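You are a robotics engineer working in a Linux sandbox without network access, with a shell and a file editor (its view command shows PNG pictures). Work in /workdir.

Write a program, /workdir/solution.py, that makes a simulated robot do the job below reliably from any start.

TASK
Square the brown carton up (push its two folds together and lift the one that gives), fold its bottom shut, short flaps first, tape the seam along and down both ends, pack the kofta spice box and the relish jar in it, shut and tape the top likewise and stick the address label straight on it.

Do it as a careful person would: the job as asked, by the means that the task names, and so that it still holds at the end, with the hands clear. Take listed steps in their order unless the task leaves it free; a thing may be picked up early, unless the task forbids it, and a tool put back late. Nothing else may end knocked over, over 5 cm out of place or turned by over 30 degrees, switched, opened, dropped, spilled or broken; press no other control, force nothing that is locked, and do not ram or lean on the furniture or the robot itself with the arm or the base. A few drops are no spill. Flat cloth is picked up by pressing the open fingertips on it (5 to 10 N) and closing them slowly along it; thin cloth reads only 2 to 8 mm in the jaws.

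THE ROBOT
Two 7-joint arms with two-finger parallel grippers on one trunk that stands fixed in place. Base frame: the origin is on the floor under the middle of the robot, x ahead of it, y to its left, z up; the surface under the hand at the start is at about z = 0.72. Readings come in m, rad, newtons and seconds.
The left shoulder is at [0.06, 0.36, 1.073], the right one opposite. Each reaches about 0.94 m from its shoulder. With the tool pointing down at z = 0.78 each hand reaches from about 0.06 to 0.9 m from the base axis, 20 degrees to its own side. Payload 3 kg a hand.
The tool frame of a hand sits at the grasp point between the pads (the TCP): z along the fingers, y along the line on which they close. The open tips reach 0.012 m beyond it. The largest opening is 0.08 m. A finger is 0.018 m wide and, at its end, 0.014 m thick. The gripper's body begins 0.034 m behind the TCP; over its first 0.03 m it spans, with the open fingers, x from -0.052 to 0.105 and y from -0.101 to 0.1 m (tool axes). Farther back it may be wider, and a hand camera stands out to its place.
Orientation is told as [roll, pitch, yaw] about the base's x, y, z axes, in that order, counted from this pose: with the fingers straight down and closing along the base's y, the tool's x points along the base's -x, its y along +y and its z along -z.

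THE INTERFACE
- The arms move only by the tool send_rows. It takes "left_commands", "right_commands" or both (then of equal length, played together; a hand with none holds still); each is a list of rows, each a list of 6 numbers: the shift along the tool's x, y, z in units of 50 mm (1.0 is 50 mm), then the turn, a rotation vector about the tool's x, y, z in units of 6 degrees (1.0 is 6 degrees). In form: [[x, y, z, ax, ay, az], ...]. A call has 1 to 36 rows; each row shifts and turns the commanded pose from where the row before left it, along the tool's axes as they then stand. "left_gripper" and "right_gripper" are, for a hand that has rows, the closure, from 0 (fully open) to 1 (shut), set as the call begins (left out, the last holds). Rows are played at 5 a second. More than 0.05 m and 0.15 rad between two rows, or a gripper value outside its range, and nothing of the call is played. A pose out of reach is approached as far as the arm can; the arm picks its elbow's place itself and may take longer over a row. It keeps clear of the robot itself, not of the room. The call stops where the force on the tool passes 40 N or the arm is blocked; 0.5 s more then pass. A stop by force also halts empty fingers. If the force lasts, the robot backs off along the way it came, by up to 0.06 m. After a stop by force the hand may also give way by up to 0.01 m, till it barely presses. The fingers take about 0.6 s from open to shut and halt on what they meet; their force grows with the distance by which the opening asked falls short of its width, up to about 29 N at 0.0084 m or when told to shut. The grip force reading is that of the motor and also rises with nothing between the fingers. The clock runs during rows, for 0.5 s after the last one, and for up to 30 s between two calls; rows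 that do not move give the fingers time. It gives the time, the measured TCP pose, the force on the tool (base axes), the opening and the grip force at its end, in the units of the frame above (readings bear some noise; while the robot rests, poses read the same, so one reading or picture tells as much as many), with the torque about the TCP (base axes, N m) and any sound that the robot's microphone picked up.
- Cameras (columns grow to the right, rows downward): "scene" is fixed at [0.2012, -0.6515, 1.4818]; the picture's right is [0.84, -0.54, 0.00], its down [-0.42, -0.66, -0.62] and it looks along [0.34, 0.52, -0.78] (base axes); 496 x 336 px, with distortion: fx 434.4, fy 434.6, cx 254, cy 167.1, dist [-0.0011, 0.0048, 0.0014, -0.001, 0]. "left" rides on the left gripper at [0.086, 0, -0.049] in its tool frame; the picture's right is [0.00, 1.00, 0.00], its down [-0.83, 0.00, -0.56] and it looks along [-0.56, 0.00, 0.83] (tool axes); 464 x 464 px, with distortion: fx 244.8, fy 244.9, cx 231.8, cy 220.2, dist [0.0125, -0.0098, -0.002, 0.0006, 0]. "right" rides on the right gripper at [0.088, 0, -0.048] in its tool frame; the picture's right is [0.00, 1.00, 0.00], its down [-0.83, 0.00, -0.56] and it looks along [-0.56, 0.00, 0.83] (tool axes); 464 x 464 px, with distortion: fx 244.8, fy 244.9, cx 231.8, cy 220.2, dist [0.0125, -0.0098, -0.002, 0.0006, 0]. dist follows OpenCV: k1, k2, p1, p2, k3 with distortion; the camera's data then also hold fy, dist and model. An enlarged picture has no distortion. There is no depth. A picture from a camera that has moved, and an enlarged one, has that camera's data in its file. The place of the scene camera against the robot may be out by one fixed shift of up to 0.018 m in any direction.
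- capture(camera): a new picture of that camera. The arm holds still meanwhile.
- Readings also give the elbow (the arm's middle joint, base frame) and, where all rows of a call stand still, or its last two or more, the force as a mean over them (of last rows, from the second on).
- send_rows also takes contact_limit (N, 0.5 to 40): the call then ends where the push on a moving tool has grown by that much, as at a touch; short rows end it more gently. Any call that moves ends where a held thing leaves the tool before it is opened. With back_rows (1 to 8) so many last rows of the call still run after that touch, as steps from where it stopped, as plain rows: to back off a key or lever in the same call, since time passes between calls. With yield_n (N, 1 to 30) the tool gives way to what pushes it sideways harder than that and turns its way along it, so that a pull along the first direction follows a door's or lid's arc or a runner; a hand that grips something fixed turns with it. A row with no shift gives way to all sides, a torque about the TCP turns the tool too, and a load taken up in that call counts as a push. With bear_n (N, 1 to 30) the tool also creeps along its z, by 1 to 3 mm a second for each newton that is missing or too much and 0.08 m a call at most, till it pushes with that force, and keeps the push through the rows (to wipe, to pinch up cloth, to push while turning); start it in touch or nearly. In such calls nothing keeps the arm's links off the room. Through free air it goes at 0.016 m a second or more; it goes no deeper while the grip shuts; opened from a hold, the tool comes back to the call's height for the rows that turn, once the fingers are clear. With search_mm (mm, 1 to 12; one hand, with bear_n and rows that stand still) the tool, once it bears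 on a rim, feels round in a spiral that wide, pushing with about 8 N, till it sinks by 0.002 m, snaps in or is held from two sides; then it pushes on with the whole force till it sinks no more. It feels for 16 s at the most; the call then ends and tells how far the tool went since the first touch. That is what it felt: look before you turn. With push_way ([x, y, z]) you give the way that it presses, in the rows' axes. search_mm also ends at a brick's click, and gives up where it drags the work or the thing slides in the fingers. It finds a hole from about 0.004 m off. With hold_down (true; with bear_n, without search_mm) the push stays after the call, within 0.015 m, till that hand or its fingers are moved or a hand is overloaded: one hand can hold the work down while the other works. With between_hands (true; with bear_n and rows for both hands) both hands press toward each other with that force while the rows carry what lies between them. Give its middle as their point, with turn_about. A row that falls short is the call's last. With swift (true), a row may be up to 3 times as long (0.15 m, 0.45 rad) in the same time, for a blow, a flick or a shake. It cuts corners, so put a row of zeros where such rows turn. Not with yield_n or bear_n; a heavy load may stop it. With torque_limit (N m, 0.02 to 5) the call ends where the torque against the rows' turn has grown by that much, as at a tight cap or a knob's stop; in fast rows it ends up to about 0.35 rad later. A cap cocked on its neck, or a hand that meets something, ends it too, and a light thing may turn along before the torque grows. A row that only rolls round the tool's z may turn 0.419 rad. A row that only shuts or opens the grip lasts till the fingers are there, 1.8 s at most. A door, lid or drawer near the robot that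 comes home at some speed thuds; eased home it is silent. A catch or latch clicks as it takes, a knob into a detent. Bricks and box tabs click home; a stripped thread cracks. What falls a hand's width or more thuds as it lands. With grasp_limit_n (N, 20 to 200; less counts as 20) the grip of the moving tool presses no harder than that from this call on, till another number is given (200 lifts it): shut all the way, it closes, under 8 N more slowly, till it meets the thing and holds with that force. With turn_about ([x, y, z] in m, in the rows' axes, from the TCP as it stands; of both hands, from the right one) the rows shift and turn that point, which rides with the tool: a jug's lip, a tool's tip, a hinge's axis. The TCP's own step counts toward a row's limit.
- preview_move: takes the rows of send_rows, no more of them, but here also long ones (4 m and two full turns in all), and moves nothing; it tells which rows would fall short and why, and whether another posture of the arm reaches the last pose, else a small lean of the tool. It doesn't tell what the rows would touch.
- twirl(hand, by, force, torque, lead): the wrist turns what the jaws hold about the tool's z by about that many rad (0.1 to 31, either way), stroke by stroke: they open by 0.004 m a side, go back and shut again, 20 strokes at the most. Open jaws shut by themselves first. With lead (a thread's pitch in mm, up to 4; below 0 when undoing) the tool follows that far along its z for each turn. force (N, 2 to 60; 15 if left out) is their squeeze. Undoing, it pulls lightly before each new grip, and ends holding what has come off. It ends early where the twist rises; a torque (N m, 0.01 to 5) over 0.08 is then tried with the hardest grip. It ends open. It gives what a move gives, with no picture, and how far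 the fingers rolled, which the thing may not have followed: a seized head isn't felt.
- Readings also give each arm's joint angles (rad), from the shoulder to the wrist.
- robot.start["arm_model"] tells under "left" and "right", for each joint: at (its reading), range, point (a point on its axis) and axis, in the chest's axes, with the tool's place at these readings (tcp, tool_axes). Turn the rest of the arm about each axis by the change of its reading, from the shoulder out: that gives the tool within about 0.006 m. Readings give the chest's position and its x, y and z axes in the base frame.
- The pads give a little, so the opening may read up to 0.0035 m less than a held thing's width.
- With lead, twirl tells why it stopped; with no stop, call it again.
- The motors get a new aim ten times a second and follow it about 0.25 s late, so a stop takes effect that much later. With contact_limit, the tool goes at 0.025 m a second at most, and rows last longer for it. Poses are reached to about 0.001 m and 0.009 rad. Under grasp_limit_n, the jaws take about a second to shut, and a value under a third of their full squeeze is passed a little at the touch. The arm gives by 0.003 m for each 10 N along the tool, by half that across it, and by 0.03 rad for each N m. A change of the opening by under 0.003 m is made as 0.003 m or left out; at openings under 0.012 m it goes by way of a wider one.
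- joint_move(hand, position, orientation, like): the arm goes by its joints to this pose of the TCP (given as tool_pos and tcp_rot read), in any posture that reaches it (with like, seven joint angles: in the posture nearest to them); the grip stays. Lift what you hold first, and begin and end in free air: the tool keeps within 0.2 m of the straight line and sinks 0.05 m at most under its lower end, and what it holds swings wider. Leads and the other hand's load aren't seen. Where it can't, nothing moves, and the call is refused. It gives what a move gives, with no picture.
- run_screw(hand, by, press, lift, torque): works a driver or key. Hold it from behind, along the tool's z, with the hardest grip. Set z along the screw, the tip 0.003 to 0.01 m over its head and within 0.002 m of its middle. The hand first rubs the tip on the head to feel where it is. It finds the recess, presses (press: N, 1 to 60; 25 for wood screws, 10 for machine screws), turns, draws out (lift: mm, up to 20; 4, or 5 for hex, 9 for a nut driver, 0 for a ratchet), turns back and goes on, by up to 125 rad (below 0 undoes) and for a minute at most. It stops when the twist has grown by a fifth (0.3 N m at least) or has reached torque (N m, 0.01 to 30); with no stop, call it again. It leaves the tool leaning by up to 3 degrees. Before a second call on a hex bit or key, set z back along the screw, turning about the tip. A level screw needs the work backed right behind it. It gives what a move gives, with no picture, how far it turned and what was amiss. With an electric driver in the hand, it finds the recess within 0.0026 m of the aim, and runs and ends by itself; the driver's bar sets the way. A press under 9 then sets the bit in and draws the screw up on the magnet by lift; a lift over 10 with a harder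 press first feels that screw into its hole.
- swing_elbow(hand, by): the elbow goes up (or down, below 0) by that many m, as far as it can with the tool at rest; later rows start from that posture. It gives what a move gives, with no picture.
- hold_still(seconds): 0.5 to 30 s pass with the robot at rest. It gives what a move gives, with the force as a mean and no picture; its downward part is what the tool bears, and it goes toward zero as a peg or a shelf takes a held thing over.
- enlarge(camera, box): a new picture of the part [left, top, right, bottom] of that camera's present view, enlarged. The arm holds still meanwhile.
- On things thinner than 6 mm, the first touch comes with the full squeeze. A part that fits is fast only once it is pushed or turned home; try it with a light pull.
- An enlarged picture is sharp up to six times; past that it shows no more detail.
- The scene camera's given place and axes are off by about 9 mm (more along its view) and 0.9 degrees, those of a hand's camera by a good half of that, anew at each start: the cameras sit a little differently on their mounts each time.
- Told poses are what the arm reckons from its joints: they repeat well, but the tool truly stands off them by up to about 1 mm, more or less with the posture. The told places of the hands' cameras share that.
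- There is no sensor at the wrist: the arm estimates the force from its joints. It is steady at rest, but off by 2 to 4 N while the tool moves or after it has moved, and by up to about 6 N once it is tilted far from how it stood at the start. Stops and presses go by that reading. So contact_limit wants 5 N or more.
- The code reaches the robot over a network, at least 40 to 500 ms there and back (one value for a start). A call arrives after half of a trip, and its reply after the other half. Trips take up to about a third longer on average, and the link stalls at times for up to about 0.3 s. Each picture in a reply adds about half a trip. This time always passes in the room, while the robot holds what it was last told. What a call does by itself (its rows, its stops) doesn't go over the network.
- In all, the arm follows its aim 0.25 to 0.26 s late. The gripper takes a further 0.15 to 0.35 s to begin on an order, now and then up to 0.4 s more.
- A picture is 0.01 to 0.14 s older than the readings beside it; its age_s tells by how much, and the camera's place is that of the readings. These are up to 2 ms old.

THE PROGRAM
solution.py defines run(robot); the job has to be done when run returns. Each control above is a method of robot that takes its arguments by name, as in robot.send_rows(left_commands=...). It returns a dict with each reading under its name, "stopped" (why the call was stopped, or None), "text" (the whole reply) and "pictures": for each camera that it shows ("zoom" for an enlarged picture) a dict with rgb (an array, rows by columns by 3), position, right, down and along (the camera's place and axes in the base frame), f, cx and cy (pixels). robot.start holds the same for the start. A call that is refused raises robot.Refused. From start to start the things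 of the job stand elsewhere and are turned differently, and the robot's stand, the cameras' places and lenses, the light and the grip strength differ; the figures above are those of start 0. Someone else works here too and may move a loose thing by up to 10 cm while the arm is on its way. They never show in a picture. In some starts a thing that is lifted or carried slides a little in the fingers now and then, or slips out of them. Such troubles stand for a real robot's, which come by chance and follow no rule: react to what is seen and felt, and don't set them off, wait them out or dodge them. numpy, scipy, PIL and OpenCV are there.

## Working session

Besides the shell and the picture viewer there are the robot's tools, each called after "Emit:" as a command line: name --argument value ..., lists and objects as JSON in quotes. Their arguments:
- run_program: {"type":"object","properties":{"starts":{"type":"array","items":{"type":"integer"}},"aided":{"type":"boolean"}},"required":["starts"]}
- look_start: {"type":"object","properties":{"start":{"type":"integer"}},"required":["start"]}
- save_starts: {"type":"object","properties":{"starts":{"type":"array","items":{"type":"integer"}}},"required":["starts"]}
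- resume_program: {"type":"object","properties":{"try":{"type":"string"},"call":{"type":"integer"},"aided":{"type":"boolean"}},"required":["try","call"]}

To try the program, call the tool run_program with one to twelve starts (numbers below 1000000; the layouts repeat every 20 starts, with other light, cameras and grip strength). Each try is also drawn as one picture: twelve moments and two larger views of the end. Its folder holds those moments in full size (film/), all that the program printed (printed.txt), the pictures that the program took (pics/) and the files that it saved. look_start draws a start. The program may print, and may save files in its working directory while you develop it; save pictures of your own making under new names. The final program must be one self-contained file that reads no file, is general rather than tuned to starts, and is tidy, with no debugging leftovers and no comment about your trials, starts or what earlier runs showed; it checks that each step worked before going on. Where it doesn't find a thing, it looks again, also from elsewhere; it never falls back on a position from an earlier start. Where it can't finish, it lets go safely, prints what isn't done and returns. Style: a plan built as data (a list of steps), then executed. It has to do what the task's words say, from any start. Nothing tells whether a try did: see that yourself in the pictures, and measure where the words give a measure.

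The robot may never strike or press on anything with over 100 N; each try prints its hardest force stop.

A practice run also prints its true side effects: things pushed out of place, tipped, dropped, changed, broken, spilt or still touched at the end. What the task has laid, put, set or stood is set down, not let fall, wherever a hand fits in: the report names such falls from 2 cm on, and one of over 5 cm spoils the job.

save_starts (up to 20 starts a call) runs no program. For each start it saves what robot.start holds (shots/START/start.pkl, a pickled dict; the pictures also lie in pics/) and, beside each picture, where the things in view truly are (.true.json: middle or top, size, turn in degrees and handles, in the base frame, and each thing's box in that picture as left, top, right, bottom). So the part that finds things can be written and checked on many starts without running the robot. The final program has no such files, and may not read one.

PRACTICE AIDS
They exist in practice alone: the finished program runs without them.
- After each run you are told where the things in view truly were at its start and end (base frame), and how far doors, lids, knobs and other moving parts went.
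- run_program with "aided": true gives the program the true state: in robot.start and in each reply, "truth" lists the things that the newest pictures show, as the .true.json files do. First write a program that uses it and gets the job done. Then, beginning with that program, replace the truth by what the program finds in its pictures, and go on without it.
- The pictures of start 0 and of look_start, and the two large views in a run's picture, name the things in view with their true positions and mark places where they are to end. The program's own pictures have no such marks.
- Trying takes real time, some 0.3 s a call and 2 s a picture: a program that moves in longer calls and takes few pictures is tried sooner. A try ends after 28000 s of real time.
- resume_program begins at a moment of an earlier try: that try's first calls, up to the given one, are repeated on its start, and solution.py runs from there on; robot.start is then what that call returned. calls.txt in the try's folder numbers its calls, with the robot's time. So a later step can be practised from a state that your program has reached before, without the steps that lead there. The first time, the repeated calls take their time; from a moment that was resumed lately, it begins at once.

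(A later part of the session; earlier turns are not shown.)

```bash
cd /workdir; ls; ls dev runs | head -120
```

```text
dev
m0.png
m1.png
pics
runs
shots
solution.py
start0
dev:
base.py
e1.py
e10.py
e11.py
e12.py
e13.py
e14.py
e15.py
e16.py
e17.py
e18.py
e19.py
e2.py
e20.py
e21.py
e22.py
e23.py
e24.py
e25.py
e26.py
e27.py
e28.py
e29.py
e3.py
e30.py
e31.py
e32.py
e33.py
e4.py
e5.py
e6.py
e7.py
e8.py
e9.py
k1.py
k2.py
k3.py
k4.py
k5.py
k6.py
kin.py
lay.py
mont.py
o2.py
ortho.py

runs:
002_start4
003_start17
004_start4
005_start10
006_start10
007_start1
008_start1
009_start1
010_start1
011_start1
012_start1
013_start1
014_start6
015_start1
016_start1
017_start1
018_start1
019_start1
020_start1
021_start1
022_start1
023_start1
024_start1
025_start1
026_start21
026_start41
027_start1
028_start1
029_start21
030_start21
031_start21
032_start21
033_start21
034_start21
035_start21
036_start21
037_start21
038_start21
039_start21
040_start21
041_start21
042_start21
043_start21
044_start21
045_start21
046_start21
047_start21
048_start21
049_start21
050_start21
051_start21
052_start0
052_start1
052_start2
052_start3
052_start4
052_start5
052_start6
052_start7
052_start8
052_start9
```

```bash
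cd /workdir/dev; cat base.py; cat kin.py
```

```text
import numpy as np, cv2, pickle, time
from scipy.spatial.transform import Rotation as Rot
from PIL import Image
np.set_printoptions(precision=4, suppress=True, linewidth=200)
R0 = np.diag([-1.0, 1.0, -1.0])
def V(*a): return np.array(a, float)
def unit(v): v=np.asarray(v,float); return v/np.linalg.norm(v)
def rot(axis, deg): return Rot.from_rotvec(unit(axis)*np.radians(deg)).as_matrix()
X,Y,Z = np.eye(3)
def rpy_to_R(r): return Rot.from_euler('xyz', r).as_matrix() @ R0
def R_to_rpy(R): return Rot.from_matrix(R @ R0.T).as_euler('xyz')
def frame(z, x=None, y=None):
    z=unit(z)
    if x is not None:
        x=unit(np.asarray(x,float)-z*np.dot(x,z)); y=np.cross(z,x)
    else:
        y=unit(np.asarray(y,float)-z*np.dot(y,z)); x=np.cross(y,z)
    return np.column_stack([x,y,z])
def down(yaw=0): return rot(Z,yaw)@R0
class Bot:
    def __init__(s, robot):
        s.r=robot; s.last=robot.start; s.truth={}; s.note(robot.start); s.n=0; s.cmd={h:s.pose(h) for h in ('left','right')}
    def note(s, o):
        if 'left_tool_pos' in o: s.last=o
        for l in o.get('text','').split('\n'):
            if any(w in l for w in ('short','left the tool','slip')) and not l.startswith('truth'): print('  NOTE',l[:300])
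        if 'out of reach' in o.get('text','') and o is not s.r.start and getattr(s,'strict',True): raise SystemExit(0)
        t=o.get('truth')
        if t:
            if isinstance(t,dict): t=t.get('things',t)
            for x in t: s.truth[x['name']]=x
        return o
    def pose(s,h): return V(*s.last[h+'_tool_pos']), rpy_to_R(s.last[h+'_tcp_rot'])
    def force(s,h): return V(*s.last[h+'_wrist_force'])
    def rows(s, start, way, step=0.04, turn=8.0):
        p,R=start; out=[]
        for q,Q in way:
            Q=R if Q is None else Q
            rv=Rot.from_matrix(R.T@Q).as_rotvec()
            n=max(1,int(np.ceil(max(np.linalg.norm(q-p)/step, np.degrees(np.linalg.norm(rv))/turn)-1e-9)))
            d=(q-p)/n; dR=Rot.from_rotvec(rv/n).as_matrix()
            for i in range(n):
                out.append(list(R.T@d/0.05)+list(np.degrees(rv/n)/6)); R=R@dR
            p=q
        return [[float(v) for v in r] for r in out]
    def go(s, h, way, grip=None, step=0.04, turn=8.0, pad=0, **kw):
        if isinstance(way,tuple): way=[way]
        way=[(q,(s.cmd[h][1] if Q is None else Q)) for q,Q in way]
        rows=s.rows(s.cmd[h], way, step, turn)+[[0.0]*6]*pad; s.cmd[h]=way[-1]
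        while rows:
            a={h+'_commands':rows[:36]}; rows=rows[36:]
            if grip is not None: a[h+'_gripper']=grip
            o=s.note(s.r.send_rows(**a,**kw))
            if o['stopped']: print('  stopped',h,o['stopped'][:110]); s.cmd[h]=s.pose(h); break
        return o
    def shot(s, cam, name=None, box=None):
        o=s.note(s.r.capture(camera=cam) if box is None else s.r.enlarge(camera=cam, box=box))
        p=o['pictures'][cam if box is None else 'zoom']
        if name:
            Image.fromarray(p['rgb']).save(name+'.png'); pickle.dump((p,dict(s.truth)),open(name+'.pkl','wb'))
        return p
CAM_P=V(0.087,0,-0.0485); CAM_R=np.column_stack([V(0,1,0),V(-0.8265,0,-0.563),V(-0.563,0,0.8265)])
def cam_pose(eye, target, right):
    a=unit(target-eye); r=unit(right-a*np.dot(right,a)); d=np.cross(a,r)
    R=np.column_stack([r,d,a])@CAM_R.T
    return eye-R@CAM_P, R
def project(p, P):
    P=np.atleast_2d(P)-p['position']; z=P@p['along']
    return np.column_stack([p['cx']+p['f']*(P@p['right'])/z, p['cy']+p.get('fy',p['f'])*(P@p['down'])/z])
def zoom_at(b, cam, P, half, name):
    p=b.shot(cam); u,v=project(p,P)[0]; d=np.dot(P-p['position'],p['along']); r=half*p['f']/d
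    H,W=p['rgb'].shape[:2]; r=min(r,H/2-1); u=np.clip(u,r,W-r); v=np.clip(v,r,H-r)
    return b.shot(cam,name,[int(u-r),int(v-r),int(u+r),int(v+r)])
def go2(b, L, Rr, gl=None, gr=None, step=0.04, turn=8.0, pad=0, **kw):
    """L and Rr: equally long lists of waypoints, played together."""
    if isinstance(L,tuple): L=[L]; Rr=[Rr]
    cur=b.cmd; rows={'left':[],'right':[]}
    for wl,wr in zip(L,Rr):
        w={'left':wl,'right':wr}
        for h in w:
            if w[h] is None: w[h]=cur[h]
            if w[h][1] is None: w[h]=(w[h][0],cur[h][1])
        n=max(len(b.rows(cur[h],[w[h]],step,turn)) for h in w)
        for h in w:
            p,R=cur[h]; q,Q=w[h]; rv=Rot.from_matrix(R.T@Q).as_rotvec()
            way=[(p+(q-p)*k/n,R@Rot.from_rotvec(rv*k/n).as_matrix()) for k in range(1,n+1)]
            rows[h]+=b.rows(cur[h],way,1,90); cur[h]=w[h]
    for h in rows: rows[h]+=[[0.0]*6]*pad
    while rows['left']:
        a={h+'_commands':rows[h][:36] for h in rows}; rows={h:rows[h][36:] for h in rows}
        if gl is not None: a['left_gripper']=gl
        if gr is not None: a['right_gripper']=gr
        o=b.note(b.r.send_rows(**a,**kw))
        if o['stopped']: print('  stopped2',o['stopped'][:110]); b.cmd={h:b.pose(h) for h in rows}; break
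    return o
def st(b,tag=''):
    T=b.truth; c=T.get('brown carton',{})
    f=lambda n: T.get('brown carton '+n,{}).get('now')
    print(f"{tag} t={b.last['time']} L{b.pose('left')[0]} F{b.force('left')} w{b.last['left_width']} R{b.pose('right')[0]} F{b.force('right')} w{b.last['right_width']}\n     c={c.get('centre')} yaw {c.get('yaw')} tilt {c.get('tilt')} walls l,r {f('left wall')},{f('right wall')} bot l,r,f,b",[f(s+' bottom flap') for s in('left','right','front','back')],'top',[f(s+' top flap') for s in('left','right','front','back')])
def s1(b,tag=''):
    T=b.truth; c=T.get('brown carton',{})
    f=lambda n: T.get('brown carton '+n,{}).get('now')
    print(f"{tag} L{b.pose('left')[0]} F{b.force('left')} R{b.pose('right')[0]} F{b.force('right')} c={c.get('centre')} y{c.get('yaw')} t{c.get('tilt')} w{f('left wall')}")

def jm(b,h,p,R,like=None):
    kw={} if like is None else {'like':[float(v) for v in like]}
    o=b.note(b.r.joint_move(hand=h,position=[float(v) for v in p],orientation=[float(v) for v in R_to_rpy(R)],**kw)); b.cmd[h]=b.pose(h); return o
def hand(a,tilt):
    t=np.radians(tilt); return frame(-Z*np.cos(t)+a*np.sin(t),x=-a)
def tcp(corner,R): return corner-R@V(-0.009,0,0.012)
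def fl(b,tag=''):
    T=b.truth; c=T.get('brown carton',{})
    f=lambda n: T.get('brown carton '+n,{}).get('now')
    print(tag,f"c={c.get('centre')} y{c.get('yaw')} t{c.get('tilt')} w{f('left wall')} bot lrfb",[f(s+' bottom flap') for s in('left','right','front','back')],'top',[f(s+' top flap') for s in('left','right','front','back')],'FL',b.force('left'),'FR',b.force('right'))
ROLLER=V(0.1412,-0.0502,0); RR_=0.0123
def pick_gun(b,u=-0.045):
    b.go('right',(V(0.52,-0.58,1.0),down())); b.shot('right')
    g=b.truth['red tape gun']; c=V(*g['centre']); Rg=rot(Z,g['yaw'])
    p=c+Rg@V(u,-0.0172,0); R=Rg@R0
    b.go('right',[(p+Z*0.12,R),(p+Z*0.03,R)],grip=0.3); b.go('right',(p-Z*0.003,R),step=0.015,pad=1)
    b.go('right',(p-Z*0.003,R),grip=1.0,pad=4)
    p,R=b.pose('right'); b.gun=(R.T@(c+Rg@ROLLER-p), R.T@Rg)
    print('gripped',b.last['right_width'],b.last['right_finger_force'])
def gun_pose(b,roller,Rg):
    R=Rg@b.gun[1].T; return roller-R@b.gun[0],R
def gunR(travel,phi):
    """handle phi degrees up from the horizontal travel direction"""
    t=unit(travel); f=np.radians(phi); u=-(t*np.cos(f)+Z*np.sin(f)); v=-t*np.sin(f)+Z*np.cos(f)
    return np.column_stack([u,v,np.cross(u,v)])
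def gs(b,tag=''):
    p,R=b.pose('right'); g=b.truth.get('red tape gun',{}); Rg=R@b.gun[1]; ro=p+R@b.gun[0]
    print(tag,'roller',ro,'F',b.force('right'),'T',V(*b.last['right_torque']),'w',b.last['right_width'],'dc',(Rg.T@(V(*g['centre'])-(ro-Rg@ROLLER))).round(3),g['yaw'],g['tilt'],[l for l in b.last['text'].split('\n') if 'sound' in l or 'heard' in l])
def sq_geo(c,a):
    RL=hand(a,5); RR=hand(-a,5)
    S=lambda th: np.interp(th,[30,50,90],[0,0.04,0.085])
    def left(th,d):
        t=np.radians(th); c2=c+a*S(th); HL=c2-a*0.11+Z*0.0035
        p=tcp(c2-a*(0.11+0.0035*np.sin(t)-d)+Z*np.interp(th,[15,30,50],[0.003,0.0045,0.006]),RL)
        s=(0.059-0.0035*np.cos(t))/np.sin(t); y=-s*np.cos(t)+0.0035*np.sin(t)+0.048
        if th>45 and y-d>(HL-p)@a: p=p+a*((HL-p)@a-(y-d))
        return p,RL
    def right(th,d,dz):
        t=np.radians(th); C=c+a*(S(th)+0.11)+Z*0.0035+0.15*(np.cos(t)*a+np.sin(t)*Z)
        return tcp(C-a*d+Z*dz,RR),RR
    return left,right
def square(b, top=150):
    T=b.truth
    c=V(*T['brown carton']['centre']); c[2]=0.72; a=rot(Z,T['brown carton']['yaw'])@X
    left,right=sq_geo(c,a)
    pl,pr=left(2,-0.01),right(2,-0.01,0.0)
    go2(b,[(pl[0]+Z*0.05,pl[1]),pl],[(pr[0]+Z*0.05,pr[1]),pr],gl=0.3,gr=0.3,step=0.02,pad=1)
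    b.shot('left'); b.shot('right')
    go2(b,left(2,0.013),right(2,0.013,0.0),step=0.003,pad=2); s1(b,'push')
    D=lambda th: np.interp(th,[4,12,20,30,45,90],[0.013,0.009,0.006,0.004,0.003,0.003])
    DZ=lambda th: np.interp(th,[20,60,85,125,140],[0.0,-0.001,-0.003,-0.003,-0.001])
    last=2
    for th in (8,20,30,45,60,75,90):
        ts=np.linspace(last,th,6)[1:]
        go2(b,[left(t,D(t)) for t in ts],[right(t,D(t),DZ(t)) for t in ts],step=0.006,pad=2); last=th
        s1(b,f'arc {th}')
    p,R=b.cmd['left']; b.go('left',[(p-a*0.02+Z*0.05,R),(p-a*0.1+Z*0.2,R)]); s1(b,'left away')
    for th in (105,120,top,120,105,90):
        ts=np.linspace(last,th,6)[1:]
        b.go('right',[right(t,0.002,DZ(t) if th>last else 0.001) for t in ts],step=0.008,pad=2); last=th
        s1(b,f'arc {th}')
    p,R=b.cmd['right']; b.go('right',(p+a*0.02+Z*0.08,R)); b.shot('right'); fl(b,'squared')
def squeeze_pose(M,Rc,side,dn,U,alpha,over):
    """Rc columns: A (long axis), D (bottom->top), N. side +1: hand on +A end. U in carton coords (d,n)."""
    A,D,N=Rc.T; u=unit(D*U[0]+N*U[1]); al=np.radians(alpha)
    R=frame(-u*np.cos(al)-side*A*np.sin(al), x=side*A*np.cos(al)-u*np.sin(al))
    return tcp(M+side*A*(0.1135-over)+D*dn[0]+N*dn[1],R),R
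def carry(b,poses,dn,U,alpha,over,**kw):
    return go2(b,[squeeze_pose(M,Rc,-1,dn,U,alpha,over) for M,Rc in poses],[squeeze_pose(M,Rc,1,dn,U,alpha,over) for M,Rc in poses],**kw)
def lean(deg): return (np.sin(np.radians(deg)),np.cos(np.radians(deg)))
def turn_poses(P,a,roll,alpha,over,ul=20,al=42):
    """P: middle of the pivot axis. Left hand is a fixed pivot, the right hand leans away by roll degrees."""
    Rc=np.column_stack([a,np.cross(Z,a),Z])
    return squeeze_pose(P,Rc,-1,(0,0),lean(ul),al,over),squeeze_pose(P,Rc,1,(0,0),lean(roll),alpha,over)
def turn_go(b,states,**kw):
    ps=[turn_poses(*s) for s in states]
    return go2(b,[p[0] for p in ps],[p[1] for p in ps],**kw)
def flap_hand(out,tilt):
    """tool pointing down, leaning outward by tilt, camera on the outward side"""
    t=np.radians(tilt); return frame(-Z*np.cos(t)-out*np.sin(t),x=out)
def ang(b):
    T=b.truth; f=lambda n: T.get('brown carton '+n,{}).get('now')
    c=T['brown carton']
    return f"c={c['centre']} y{c['yaw']} t{c['tilt']} w{f('left wall')} bot {[f(s+' bottom flap') for s in('left','right','front','back')]} top {[f(s+' top flap') for s in('left','right','front','back')]} FL{b.force('left')} FR{b.force('right')}"
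def tipc(R,n):
    """offset from the TCP of the fingertip point that leads along -n (closed gripper)"""
    l=R.T@(-n); return R@V(np.sign(l[0])*0.009*min(1,abs(l[0])*8),0,0.012 if l[2]>-0.05 else 0.0)
def inward(h,out,th,r,tilt,off=0.0):
    """fingertip on the outer face of a flap folded in by th"""
    t=np.radians(th); R=flap_hand(out,tilt)
    e=-np.sin(t)*out+np.cos(t)*Z; n=np.cos(t)*out+np.sin(t)*Z
    return h+e*r+n*(0.002+off)-tipc(R,n),R
def AN(psi): A=rot(Z,psi)@X; return A,np.cross(Z,A)
def vert(h,out,lat,z,tilt): R=flap_hand(out,tilt); return h+out*lat+Z*z-R@V(-0.009,0,0.012),R
def up(pose,dz,d=0): return pose[0]+Z*dz+d,pose[1]
def cgeo(b,z=0.897):
    T=b.truth; g=T['brown carton']; A,N=AN(g['yaw']); w=np.radians(T['brown carton left wall']['now'])
    C=V(*g['centre'])+N*0.0018+0.075*(A*np.cos(w)+N*np.sin(w)); C[2]=z
    return C,A,N
def edge(h,out,th,tilt,over=0.0015,r=0.076):
    t=np.radians(th); R=flap_hand(out,tilt); e=-np.sin(t)*out+np.cos(t)*Z
    return h+e*r+out*0.002+R[:,2]*(over-0.012),R
def an(b):
    T=b.truth; f=lambda n: T.get('brown carton '+n,{}).get('now'); c=T['brown carton']
    r=lambda v: ' '.join('?' if x is None else f'{x:.0f}' for x in v)
    return f"{r(V(*c['centre'])*1000)} y{c['yaw']:.0f} t{c['tilt']} w{f('left wall'):.0f} b {r([f(s+' bottom flap') for s in('left','right','front','back')])} t {r([f(s+' top flap') for s in('left','right','front','back')])} FL {r(b.force('left'))} FR {r(b.force('right'))}"
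def g2(b,tag=''):
    p,R=b.pose('right'); ro=p+R@b.gun[0]
    print(tag,'ro',(ro*1000).round(1),an(b),'T',V(*b.last['right_torque']).round(2),[l for l in b.last['text'].split('\n') if 'sound' in l or 'heard' in l])
def gp(b,tag=''):
    """true pose of the gun in the right hand"""
    b.shot('right'); g=b.truth['red tape gun']; p,R=b.pose('right')
    c=R.T@(V(*g['centre'])-p); h=R.T@(V(*g['handles'][0])-p) if 'handles' in g else c*0
    print(tag,'gun in tool',(c*1000).round(1),(h*1000).round(1),'pivot',np.degrees(np.arctan2(c[2]-h[2],h[0]-c[0])).round(1),g['yaw'],g['tilt'],b.last['right_width'])
def g3(b,tag=''):
    p,R=b.pose('right'); ro=p+R@b.gun[0]; T=b.truth; f=lambda n: T.get('brown carton '+n,{}).get('now')
    r=lambda v: ' '.join('?' if x is None else f'{x:.0f}' for x in v)
    print(tag,'ro',r(ro*1000),'| c',r(V(*T['brown carton']['centre'])*1000),'| flaps',r([f(s) for s in('front bottom flap','back bottom flap')]),'| F',r(b.force('right')),'T',V(*b.last['right_torque']).round(1),'w',b.last['right_width'],[l for l in b.last['text'].split('\n') if 'heard' in l])
from base import *
import pickle
_s=pickle.load(open('/workdir/shots/1/start.pkl','rb'))
class Arm:
    def __init__(s,h,start=_s):
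        m=start['arm_model'][h]; s.at=V(*m['at']); s.lo,s.hi=np.array(m['range']).T
        s.P=np.array(m['point']); s.A=np.array([unit(a) for a in m['axis']]); s.t=V(*m['tcp']); s.R=np.array(m['tool_axes'])
        s.C=V(*start['chest position']); s.q0=V(*start[h+'_joint angles'])
        s.R=s.R.T if np.abs(s.R.T-rpy_to_R(start[h+'_tcp_rot'])).sum()<np.abs(s.R-rpy_to_R(start[h+'_tcp_rot'])).sum() else s.R
    def fk(s,q):
        R=np.eye(3); t=s.C.copy(); pts=[]; ax=[]
        Rs=Rot.from_rotvec(s.A*(q-s.at)[:,None]).as_matrix()
        for i in range(7):
            pts.append(R@s.P[i]+t); ax.append(R@s.A[i])
            t=t+R@(s.P[i]-Rs[i]@s.P[i]); R=R@Rs[i]
        return R@s.t+t,R@s.R,np.array(pts),np.array(ax)
    def ik(s,q,p,R,n=30,null=0.05):
        q=q.copy()
        for it in range(n):
            pc,Rc,pts,ax=s.fk(q)
            e=np.r_[p-pc,0.3*Rot.from_matrix(R@Rc.T).as_rotvec()]
            J=np.vstack([np.cross(ax,pc-pts).T,0.3*ax.T])
            m=np.minimum(q-s.lo,s.hi-q); w=np.clip(m/0.3,0.02,1)
            Jw=J*w; dq=w*(Jw.T@np.linalg.solve(Jw@Jw.T+1e-4*np.eye(6),e))
            if it<n-6:
                g=1/np.maximum(q-s.lo,0.05)**2-1/np.maximum(s.hi-q,0.05)**2
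                v=np.linalg.svd(J)[2][-1]; dq+=v*np.clip(null*(v@g),-0.02,0.02)
            dq*=min(1,0.2/max(np.abs(dq).max(),1e-9))
            q=np.clip(q+dq,s.lo,s.hi)
        pc,Rc,pts,ax=s.fk(q)
        return q,np.linalg.norm(p-pc),np.degrees(np.linalg.norm(Rot.from_matrix(R@Rc.T).as_rotvec()))
    def follow(s,q,way,step=0.04,turn=8,show=False,n=10):
        p,R=s.fk(q)[:2]; worst=(9,None); err=0
        for k,(p1,R1) in enumerate(way):
            rv=Rot.from_matrix(R.T@R1).as_rotvec(); m=max(1,int(np.ceil(max(np.linalg.norm(p1-p)/step,np.degrees(np.linalg.norm(rv))/turn))))
            for i in range(1,m+1):
                q,e1,e2=s.ik(q,p+(p1-p)*i/m,R@Rot.from_rotvec(rv*i/m).as_matrix(),n)
                mg=np.minimum(q-s.lo,s.hi-q); err=max(err,e1+e2*0.002)
                if mg.min()<worst[0]: worst=(round(mg.min(),2),int(mg.argmin())+1,k)
            p,R=p1,R1
            if show: pts=s.fk(q)[2]; print(k,q.round(2),'err',round(e1,4),round(e2,1),'elbow',pts[3].round(2),'wrist',pts[4].round(2))
        return q,worst,round(err,4)
if __name__=='__main__':
    L,Rr=Arm('left'),Arm('right')
    print(L.fk(V(-0.583, 1.08, 1.372, 1.625, -0.024, 1.218, -0.62))[:3]); print(Rr.fk(V(-0.372, 0.49, 0.105, 1.552, 0.552, 1.946, -1.534))[:3])
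    c=V(0.554,-0.316,0.7985); a=-Y; Rc=np.column_stack([a,np.cross(Z,a),Z]); dn=(-0.012,0.04); U=(-1,1); al=43
    for arm,sd in ((L,-1),(Rr,1)):
        print(arm.follow(arm.q0,[squeeze_pose(c+Z*z,Rc,sd,dn,U,al,-0.02) for z in (0.12,0.1,0.05,0)]+[squeeze_pose(V(0.55,-0.2,0.89),rot(a,-t)@Rc,sd,dn,U,al,0) for t in (0,30,60,90)],show=True))
```

```bash
cd /workdir/dev; for f in e16 e22 e26 e31 e32 e33; do echo "#### $f"; cat $f.py; done; echo; cat lay.py; cat mont.py
```

```text
#### e16
def run(robot):
    b=Bot(robot); b.shot('right')
    b.go('right',(V(0.5,-0.55,1.05),down())); b.shot('scene'); fl(b,'start')
    T=b.truth; c=V(*T['brown carton']['centre']); c[2]=0.72; a=rot(Z,T['brown carton']['yaw'])@X; d=np.cross(Z,a)
    edge=V(*T['brown carton back bottom flap']['pivot'])-d*0.076
    print(edge)
    def RP(p): p=np.radians(p); return frame(d*np.cos(p)-Z*np.sin(p),x=-a)
    R=RP(45); p=edge-R@V(0,-0.011,-0.010)
    b.go('left',[(p+Z*0.15-d*0.03,RP(90)),(p-d*0.045+Z*0.01,R),(p-d*0.04,R)],grip=0.5); b.shot('left','a0')
    b.go('left',(p,R),step=0.015,pad=1); fl(b,'in'); b.shot('left','a1')
    b.go('left',(p+Z*0.015,R),grip=1.0,step=0.003,pad=1); fl(b,'shut'); print(b.last['left_width'])
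    for dz,pt in((0.04,45),(0.08,45),(0.12,55),(0.15,75),(0.15,90)):
        b.go('left',(p+Z*dz+d*dz*0.6,RP(pt)),step=0.015,turn=5,pad=1); b.shot('scene'); fl(b,f'up {dz} {pt}'); print(b.last['left_width'],b.pose('left')[0])
    b.shot('scene','a2')
    q=V(0.55,-0.10,p[2]+0.15)
    b.go('left',(q,down()),step=0.02,turn=6,pad=2); b.shot('scene'); fl(b,'turned')
    for z in (0.99,0.975,0.962):
        q[2]=z; b.go('left',(q.copy(),down()),step=0.008,pad=1); fl(b,f'down {z}')
    b.shot('scene','a3'); b.shot('left','a4')
#### e22
def run(robot):
    b=Bot(robot)
    p,R=b.cmd['left']; q=V(0.62,-0.16,p[2]); b.go('left',[(q,R),(V(q[0],q[1],0.975),R)],step=0.03); q=V(q[0],q[1],0.963); b.go('left',(q,R),step=0.006,pad=1)
    b.go('left',(q,R),grip=0.6,pad=3); b.go('left',[(q+Z*0.07,R),(V(0.57,0.0,1.05),R)]); b.shot('left'); b.shot('scene'); print('set',ang(b))
    C,A,N=cgeo(b); print(C)
    pose=lambda th,r,off=0:(inward(C-A*0.1115-Z*0.004,-A,th,r,55,off),inward(C+A*0.1115-Z*0.004,A,th,r,55,off))
    l,r=pose(0,0.06,off=0.03)
    go2(b,[(l[0]+Z*0.1-A*0.03,flap_hand(-A,30)),l],[(r[0]+Z*0.1+A*0.03,flap_hand(A,30)),r],gl=1,gr=1,pad=1); b.shot('left','b0'); b.shot('right'); print('in',ang(b))
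    last=0
    rr=lambda t: np.interp(t,[0,20,45,90,120],[0.06,0.06,0.04,0.029,0.031])
    for th in (2,10,20,40,60,90,105,120,40):
        ws=[pose(t,rr(t)) for t in np.linspace(last,th,4)[1:]]; last=th
        go2(b,[w[0] for w in ws],[w[1] for w in ws],step=0.01,pad=3); print(th,ang(b))
    b.shot('left','b1'); b.shot('scene','b2')
#### e26
def run(robot):
    b=Bot(robot); b.shot('scene'); b.shot('left'); b.shot('right')
    C,A,N=cgeo(b); print(C,an(b))
    hb=C+N*0.0768; hf=C-N*0.0768
    l=edge(hb,N,0,25,-0.008)
    b.go('left',[up(l,0.04),l],grip=1,step=0.02,pad=1)
    last=0
    for th in (0,12,30,50,60):
        ts=np.linspace(last,th,4)[1:]; last=th
        o=b.go('left',[edge(hb,N,t,np.interp(t,[0,60],[25,35])) for t in ts],step=0.005,pad=2); print(th,an(b))
        if o['stopped']: return
    b.go('left',[inward(hb,N,t,r,38) for t,r in((65,0.062),(75,0.05),(85,0.045),(92,0.042))],step=0.006,pad=2); print('shut',an(b))
    go2(b,up(b.cmd['left'],0.09,N*0.02),up(b.cmd['right'],0.09,-N*0.02),step=0.015,pad=2); b.shot('left','b3');print('free',an(b))
    b.go('right',(V(0.52,-0.55,1.05),down()),grip=0)
    C,A,N=cgeo(b)
    R=down(0); P=C-A*0.085
    b.go('left',[(P+Z*0.09,R)],grip=0,pad=1); b.shot('left','b4')
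    for z in (0.05,0.035,0.025,0.018,0.014,0.012):
        b.go('left',(P+Z*z,R),step=0.006,pad=2); print(z,an(b))
    b.shot('left','b5')
    pick_gun(b); print('GUN',b.gun)
    p,R=b.cmd['right']; b.go('right',(p+Z*0.25,R)); print(b.last['right_joint angles'])
#### e31
def run(robot):
    b=Bot(robot); b.shot('scene'); b.shot("left"); b.shot('right')
    b.gun=(V(-0.1715,-0.033,-0.002),np.diag([-1.,1,-1]))
    C,A,N=cgeo(b); print(C,an(b))
    G=lambda a,z,phi: gun_pose(b,C+A*a+Z*z,gunR(-A,phi))
    b.go('right',G(0.01,0.009,50),step=0.008)
    b.go('right',G(-0.085,0.009,40),step=0.008,pad=1); g3(b); gp(b)
    P=C+A*0.05
    b.go('left',[(P+Z*0.12+N*0.2,down(-120)),(P+Z*0.08,down(-180)),(P+Z*0.025,down(-180))],grip=0,pad=1); print(an(b))
    b.go('left',(P+Z*0.007,down(-180)),step=0.004,pad=2); print(an(b))
    b.go('right',G(-0.112,0.010,30),step=0.005,turn=3,pad=1); g3(b)
    b.go('right',[G(-0.124,0.010,30),G(-0.132,0.002,30),G(-0.132,-0.010,30)],step=0.004,pad=1); g3(b,'round'); gp(b)
    for a in np.arange(-0.130,-0.118,0.0015):
        b.go('right',G(a,-0.010,30),pad=2); g3(b,round(a,4))
        if 'rip' in b.last['text'] or b.force('right')[0]<-9: break
    for z in (-0.02,-0.03,-0.045,-0.06,-0.08):
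        a+=0.0004
        b.go('right',G(a,z,30),step=0.005,pad=1); g3(b,z)
        if b.last['right_width']>0.026: break
    for phi in (40,48,54,60):
        b.go('right',G(a-0.002,z,phi),turn=3,pad=1); g3(b,phi)
        if 'snap' in b.last['text'] or b.last['right_width']>0.026: break
    gp(b)
    b.go('right',[G(-0.145,z,phi),G(-0.145,0.04,phi)],step=0.02,pad=1); g3(b,'off')
    b.go('left',[(P+Z*0.1,down(-180)),(P+Z*0.15+N*0.25,down(-90))])
    b.go('right',up(G(-0.05,0.1,phi),0,-N*0.3)); g3(b)
    b.go('left',[(C+V(-0.1,0.1,0.15),down(-20)),cam_pose(C+V(-0.25,0.03,0.1),C+V(-0.1,0,-0.03),Y)]); b.shot('left','d2')
#### e32
def run(robot):
    b=Bot(robot); b.shot('scene'); b.shot("left"); b.shot('right')
    b.gun=(V(-0.1715,-0.033,-0.002),np.diag([-1.,1,-1]))
    C,A,N=cgeo(b); print(C,an(b))
    G=lambda a,z,phi: gun_pose(b,C+A*a+Z*z,gunR(-A,phi))
    wall=0.1135+0.0123
    b.go('right',[G(0.145,-0.05,95),G(wall+0.008,-0.05,95)],step=0.02,pad=2); g3(b)
    for a in np.arange(0,-0.014,-0.0015):
        b.go('right',G(wall+a,-0.05,95),step=0.003,pad=2); g3(b,round(a,4))
        if 'rip' in b.last['text']: break
    a-=0.004
    for z in (-0.04,-0.03,-0.02,-0.008):
        b.go('right',G(wall+a,z,95),step=0.005,pad=1); g3(b,z)
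    b.go('right',[G(wall+0.004,0.0,93),G(wall,0.02,90),G(0.104,0.02,85)],step=0.005,pad=1); g3(b,'round')
    for z in (0.016,0.014,0.012,0.01):
        b.go('right',G(0.104,z,85),pad=2); g3(b,z)
        if 'rip' in b.last['text']: break
    p,R=b.cmd['left']
    b.go('left',[(p+Z*0.07,R),(p+Z*0.08+Y*0.2,R)]); g3(b,'left away')
    b.go('right',[G(0.10,0.010,60),G(0.09,0.009,50)],step=0.005,turn=4,pad=1); g3(b)
    b.go('right',G(0.0,0.009,50),step=0.008,pad=1); g3(b)
    for phi in (90,110,120,130,136,142,148):
        b.go('right',G(0,0.012,phi),turn=4,pad=1); g3(b,phi)
        if 'snap' in b.last['text'] or b.last['right_width']>0.026: break
    b.go('right',G(0,0.06,phi),pad=1); g3(b,'lift')
    b.go('right',up(G(0,0.1,80),0,-N*0.3)); g3(b)
    b.strict=False
    b.go('left',[cam_pose(C+V(0.17,0.12,0.07),C+V(0.11,0,-0.02),V(1,-0.5,0))]); b.shot('left','d2')
#### e33
def run(robot):
    b=Bot(robot); b.strict=False
    def view(eye,tgt,yaw): return cam_pose(V(*eye),V(*tgt),rot(Z,yaw)@Y)
    go2(b,view((0.42,0.13,1.2),(0.55,0.1,0.72),0),view((0.42,-0.42,1.2),(0.55,-0.42,0.72),0),pad=1)
    b.shot('left','L0'); b.shot('right','R0'); b.shot('scene','S0')
    b.go('right',view((0.52,-0.36,1.08),(0.55,-0.25,0.72),90),pad=1); b.shot('right','R1')
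    b.go('right',view((0.42,-0.22,1.05),(0.55,-0.22,0.72),0),pad=1); b.shot('right','R2')
    b.go('right',view((0.66,-0.3,1.08),(0.55,-0.25,0.72),160),pad=1); b.shot('right','R3')
    b.go('right',view((0.45,-0.55,1.08),(0.58,-0.55,0.72),0),pad=1); b.shot('right','R4')
    b.go('left',view((0.52,0.06,1.08),(0.55,-0.05,0.72),-90),pad=1); b.shot('left','L1')
    b.go('left',view((0.42,-0.1,1.05),(0.55,-0.1,0.72),0),pad=1); b.shot('left','L2')
    b.go('left',view((0.64,0.05,1.08),(0.55,0.0,0.72),-160),pad=1); b.shot('left','L3')

from kin import *
import json,glob
LAY=[]
for k in range(20):
    T={}
    for f in glob.glob(f'/workdir/shots/{k}/pics/*.true.json'):
        for x in json.load(open(f))['things']: T[x['name']]=x
    g=T['brown carton']; c=V(*g['centre']); c[2]=0.72; a=rot(Z,g['yaw'])@X
    LAY.append((c,a,T))
if __name__=='__main__':
    for k,(c,a,T) in enumerate(LAY):
        d=np.cross(Z,a); s=f"{k:2d} c={c[:2]} yaw={T['brown carton']['yaw']:.0f}"
        for n in ('relish jar','kofta spice box','label feeder','red tape gun','leaflet'):
            if n in T: p=V(*T[n]['centre'])-c; s+=f" | {n[:5]} {p@a*1000:.0f},{p@d*1000:.0f} {(T[n]['yaw']-T['brown carton']['yaw']+180)%360-180:.0f}"
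        print(s)
import sys
from PIL import Image
out=sys.argv[1]; cols=int(sys.argv[2]); sc=float(sys.argv[3]); fs=sys.argv[4:]
ims=[Image.open(f).convert('RGB') for f in fs]
ims=[i.resize((int(i.width*sc),int(i.height*sc)),Image.LANCZOS) for i in ims]
w=max(i.width for i in ims); h=max(i.height for i in ims)
W=Image.new('RGB',(w*min(cols,len(ims)),h*((len(ims)+cols-1)//cols)))
for k,i in enumerate(ims): W.paste(i,((k%cols)*w,(k//cols)*h))
W.save(out)
```

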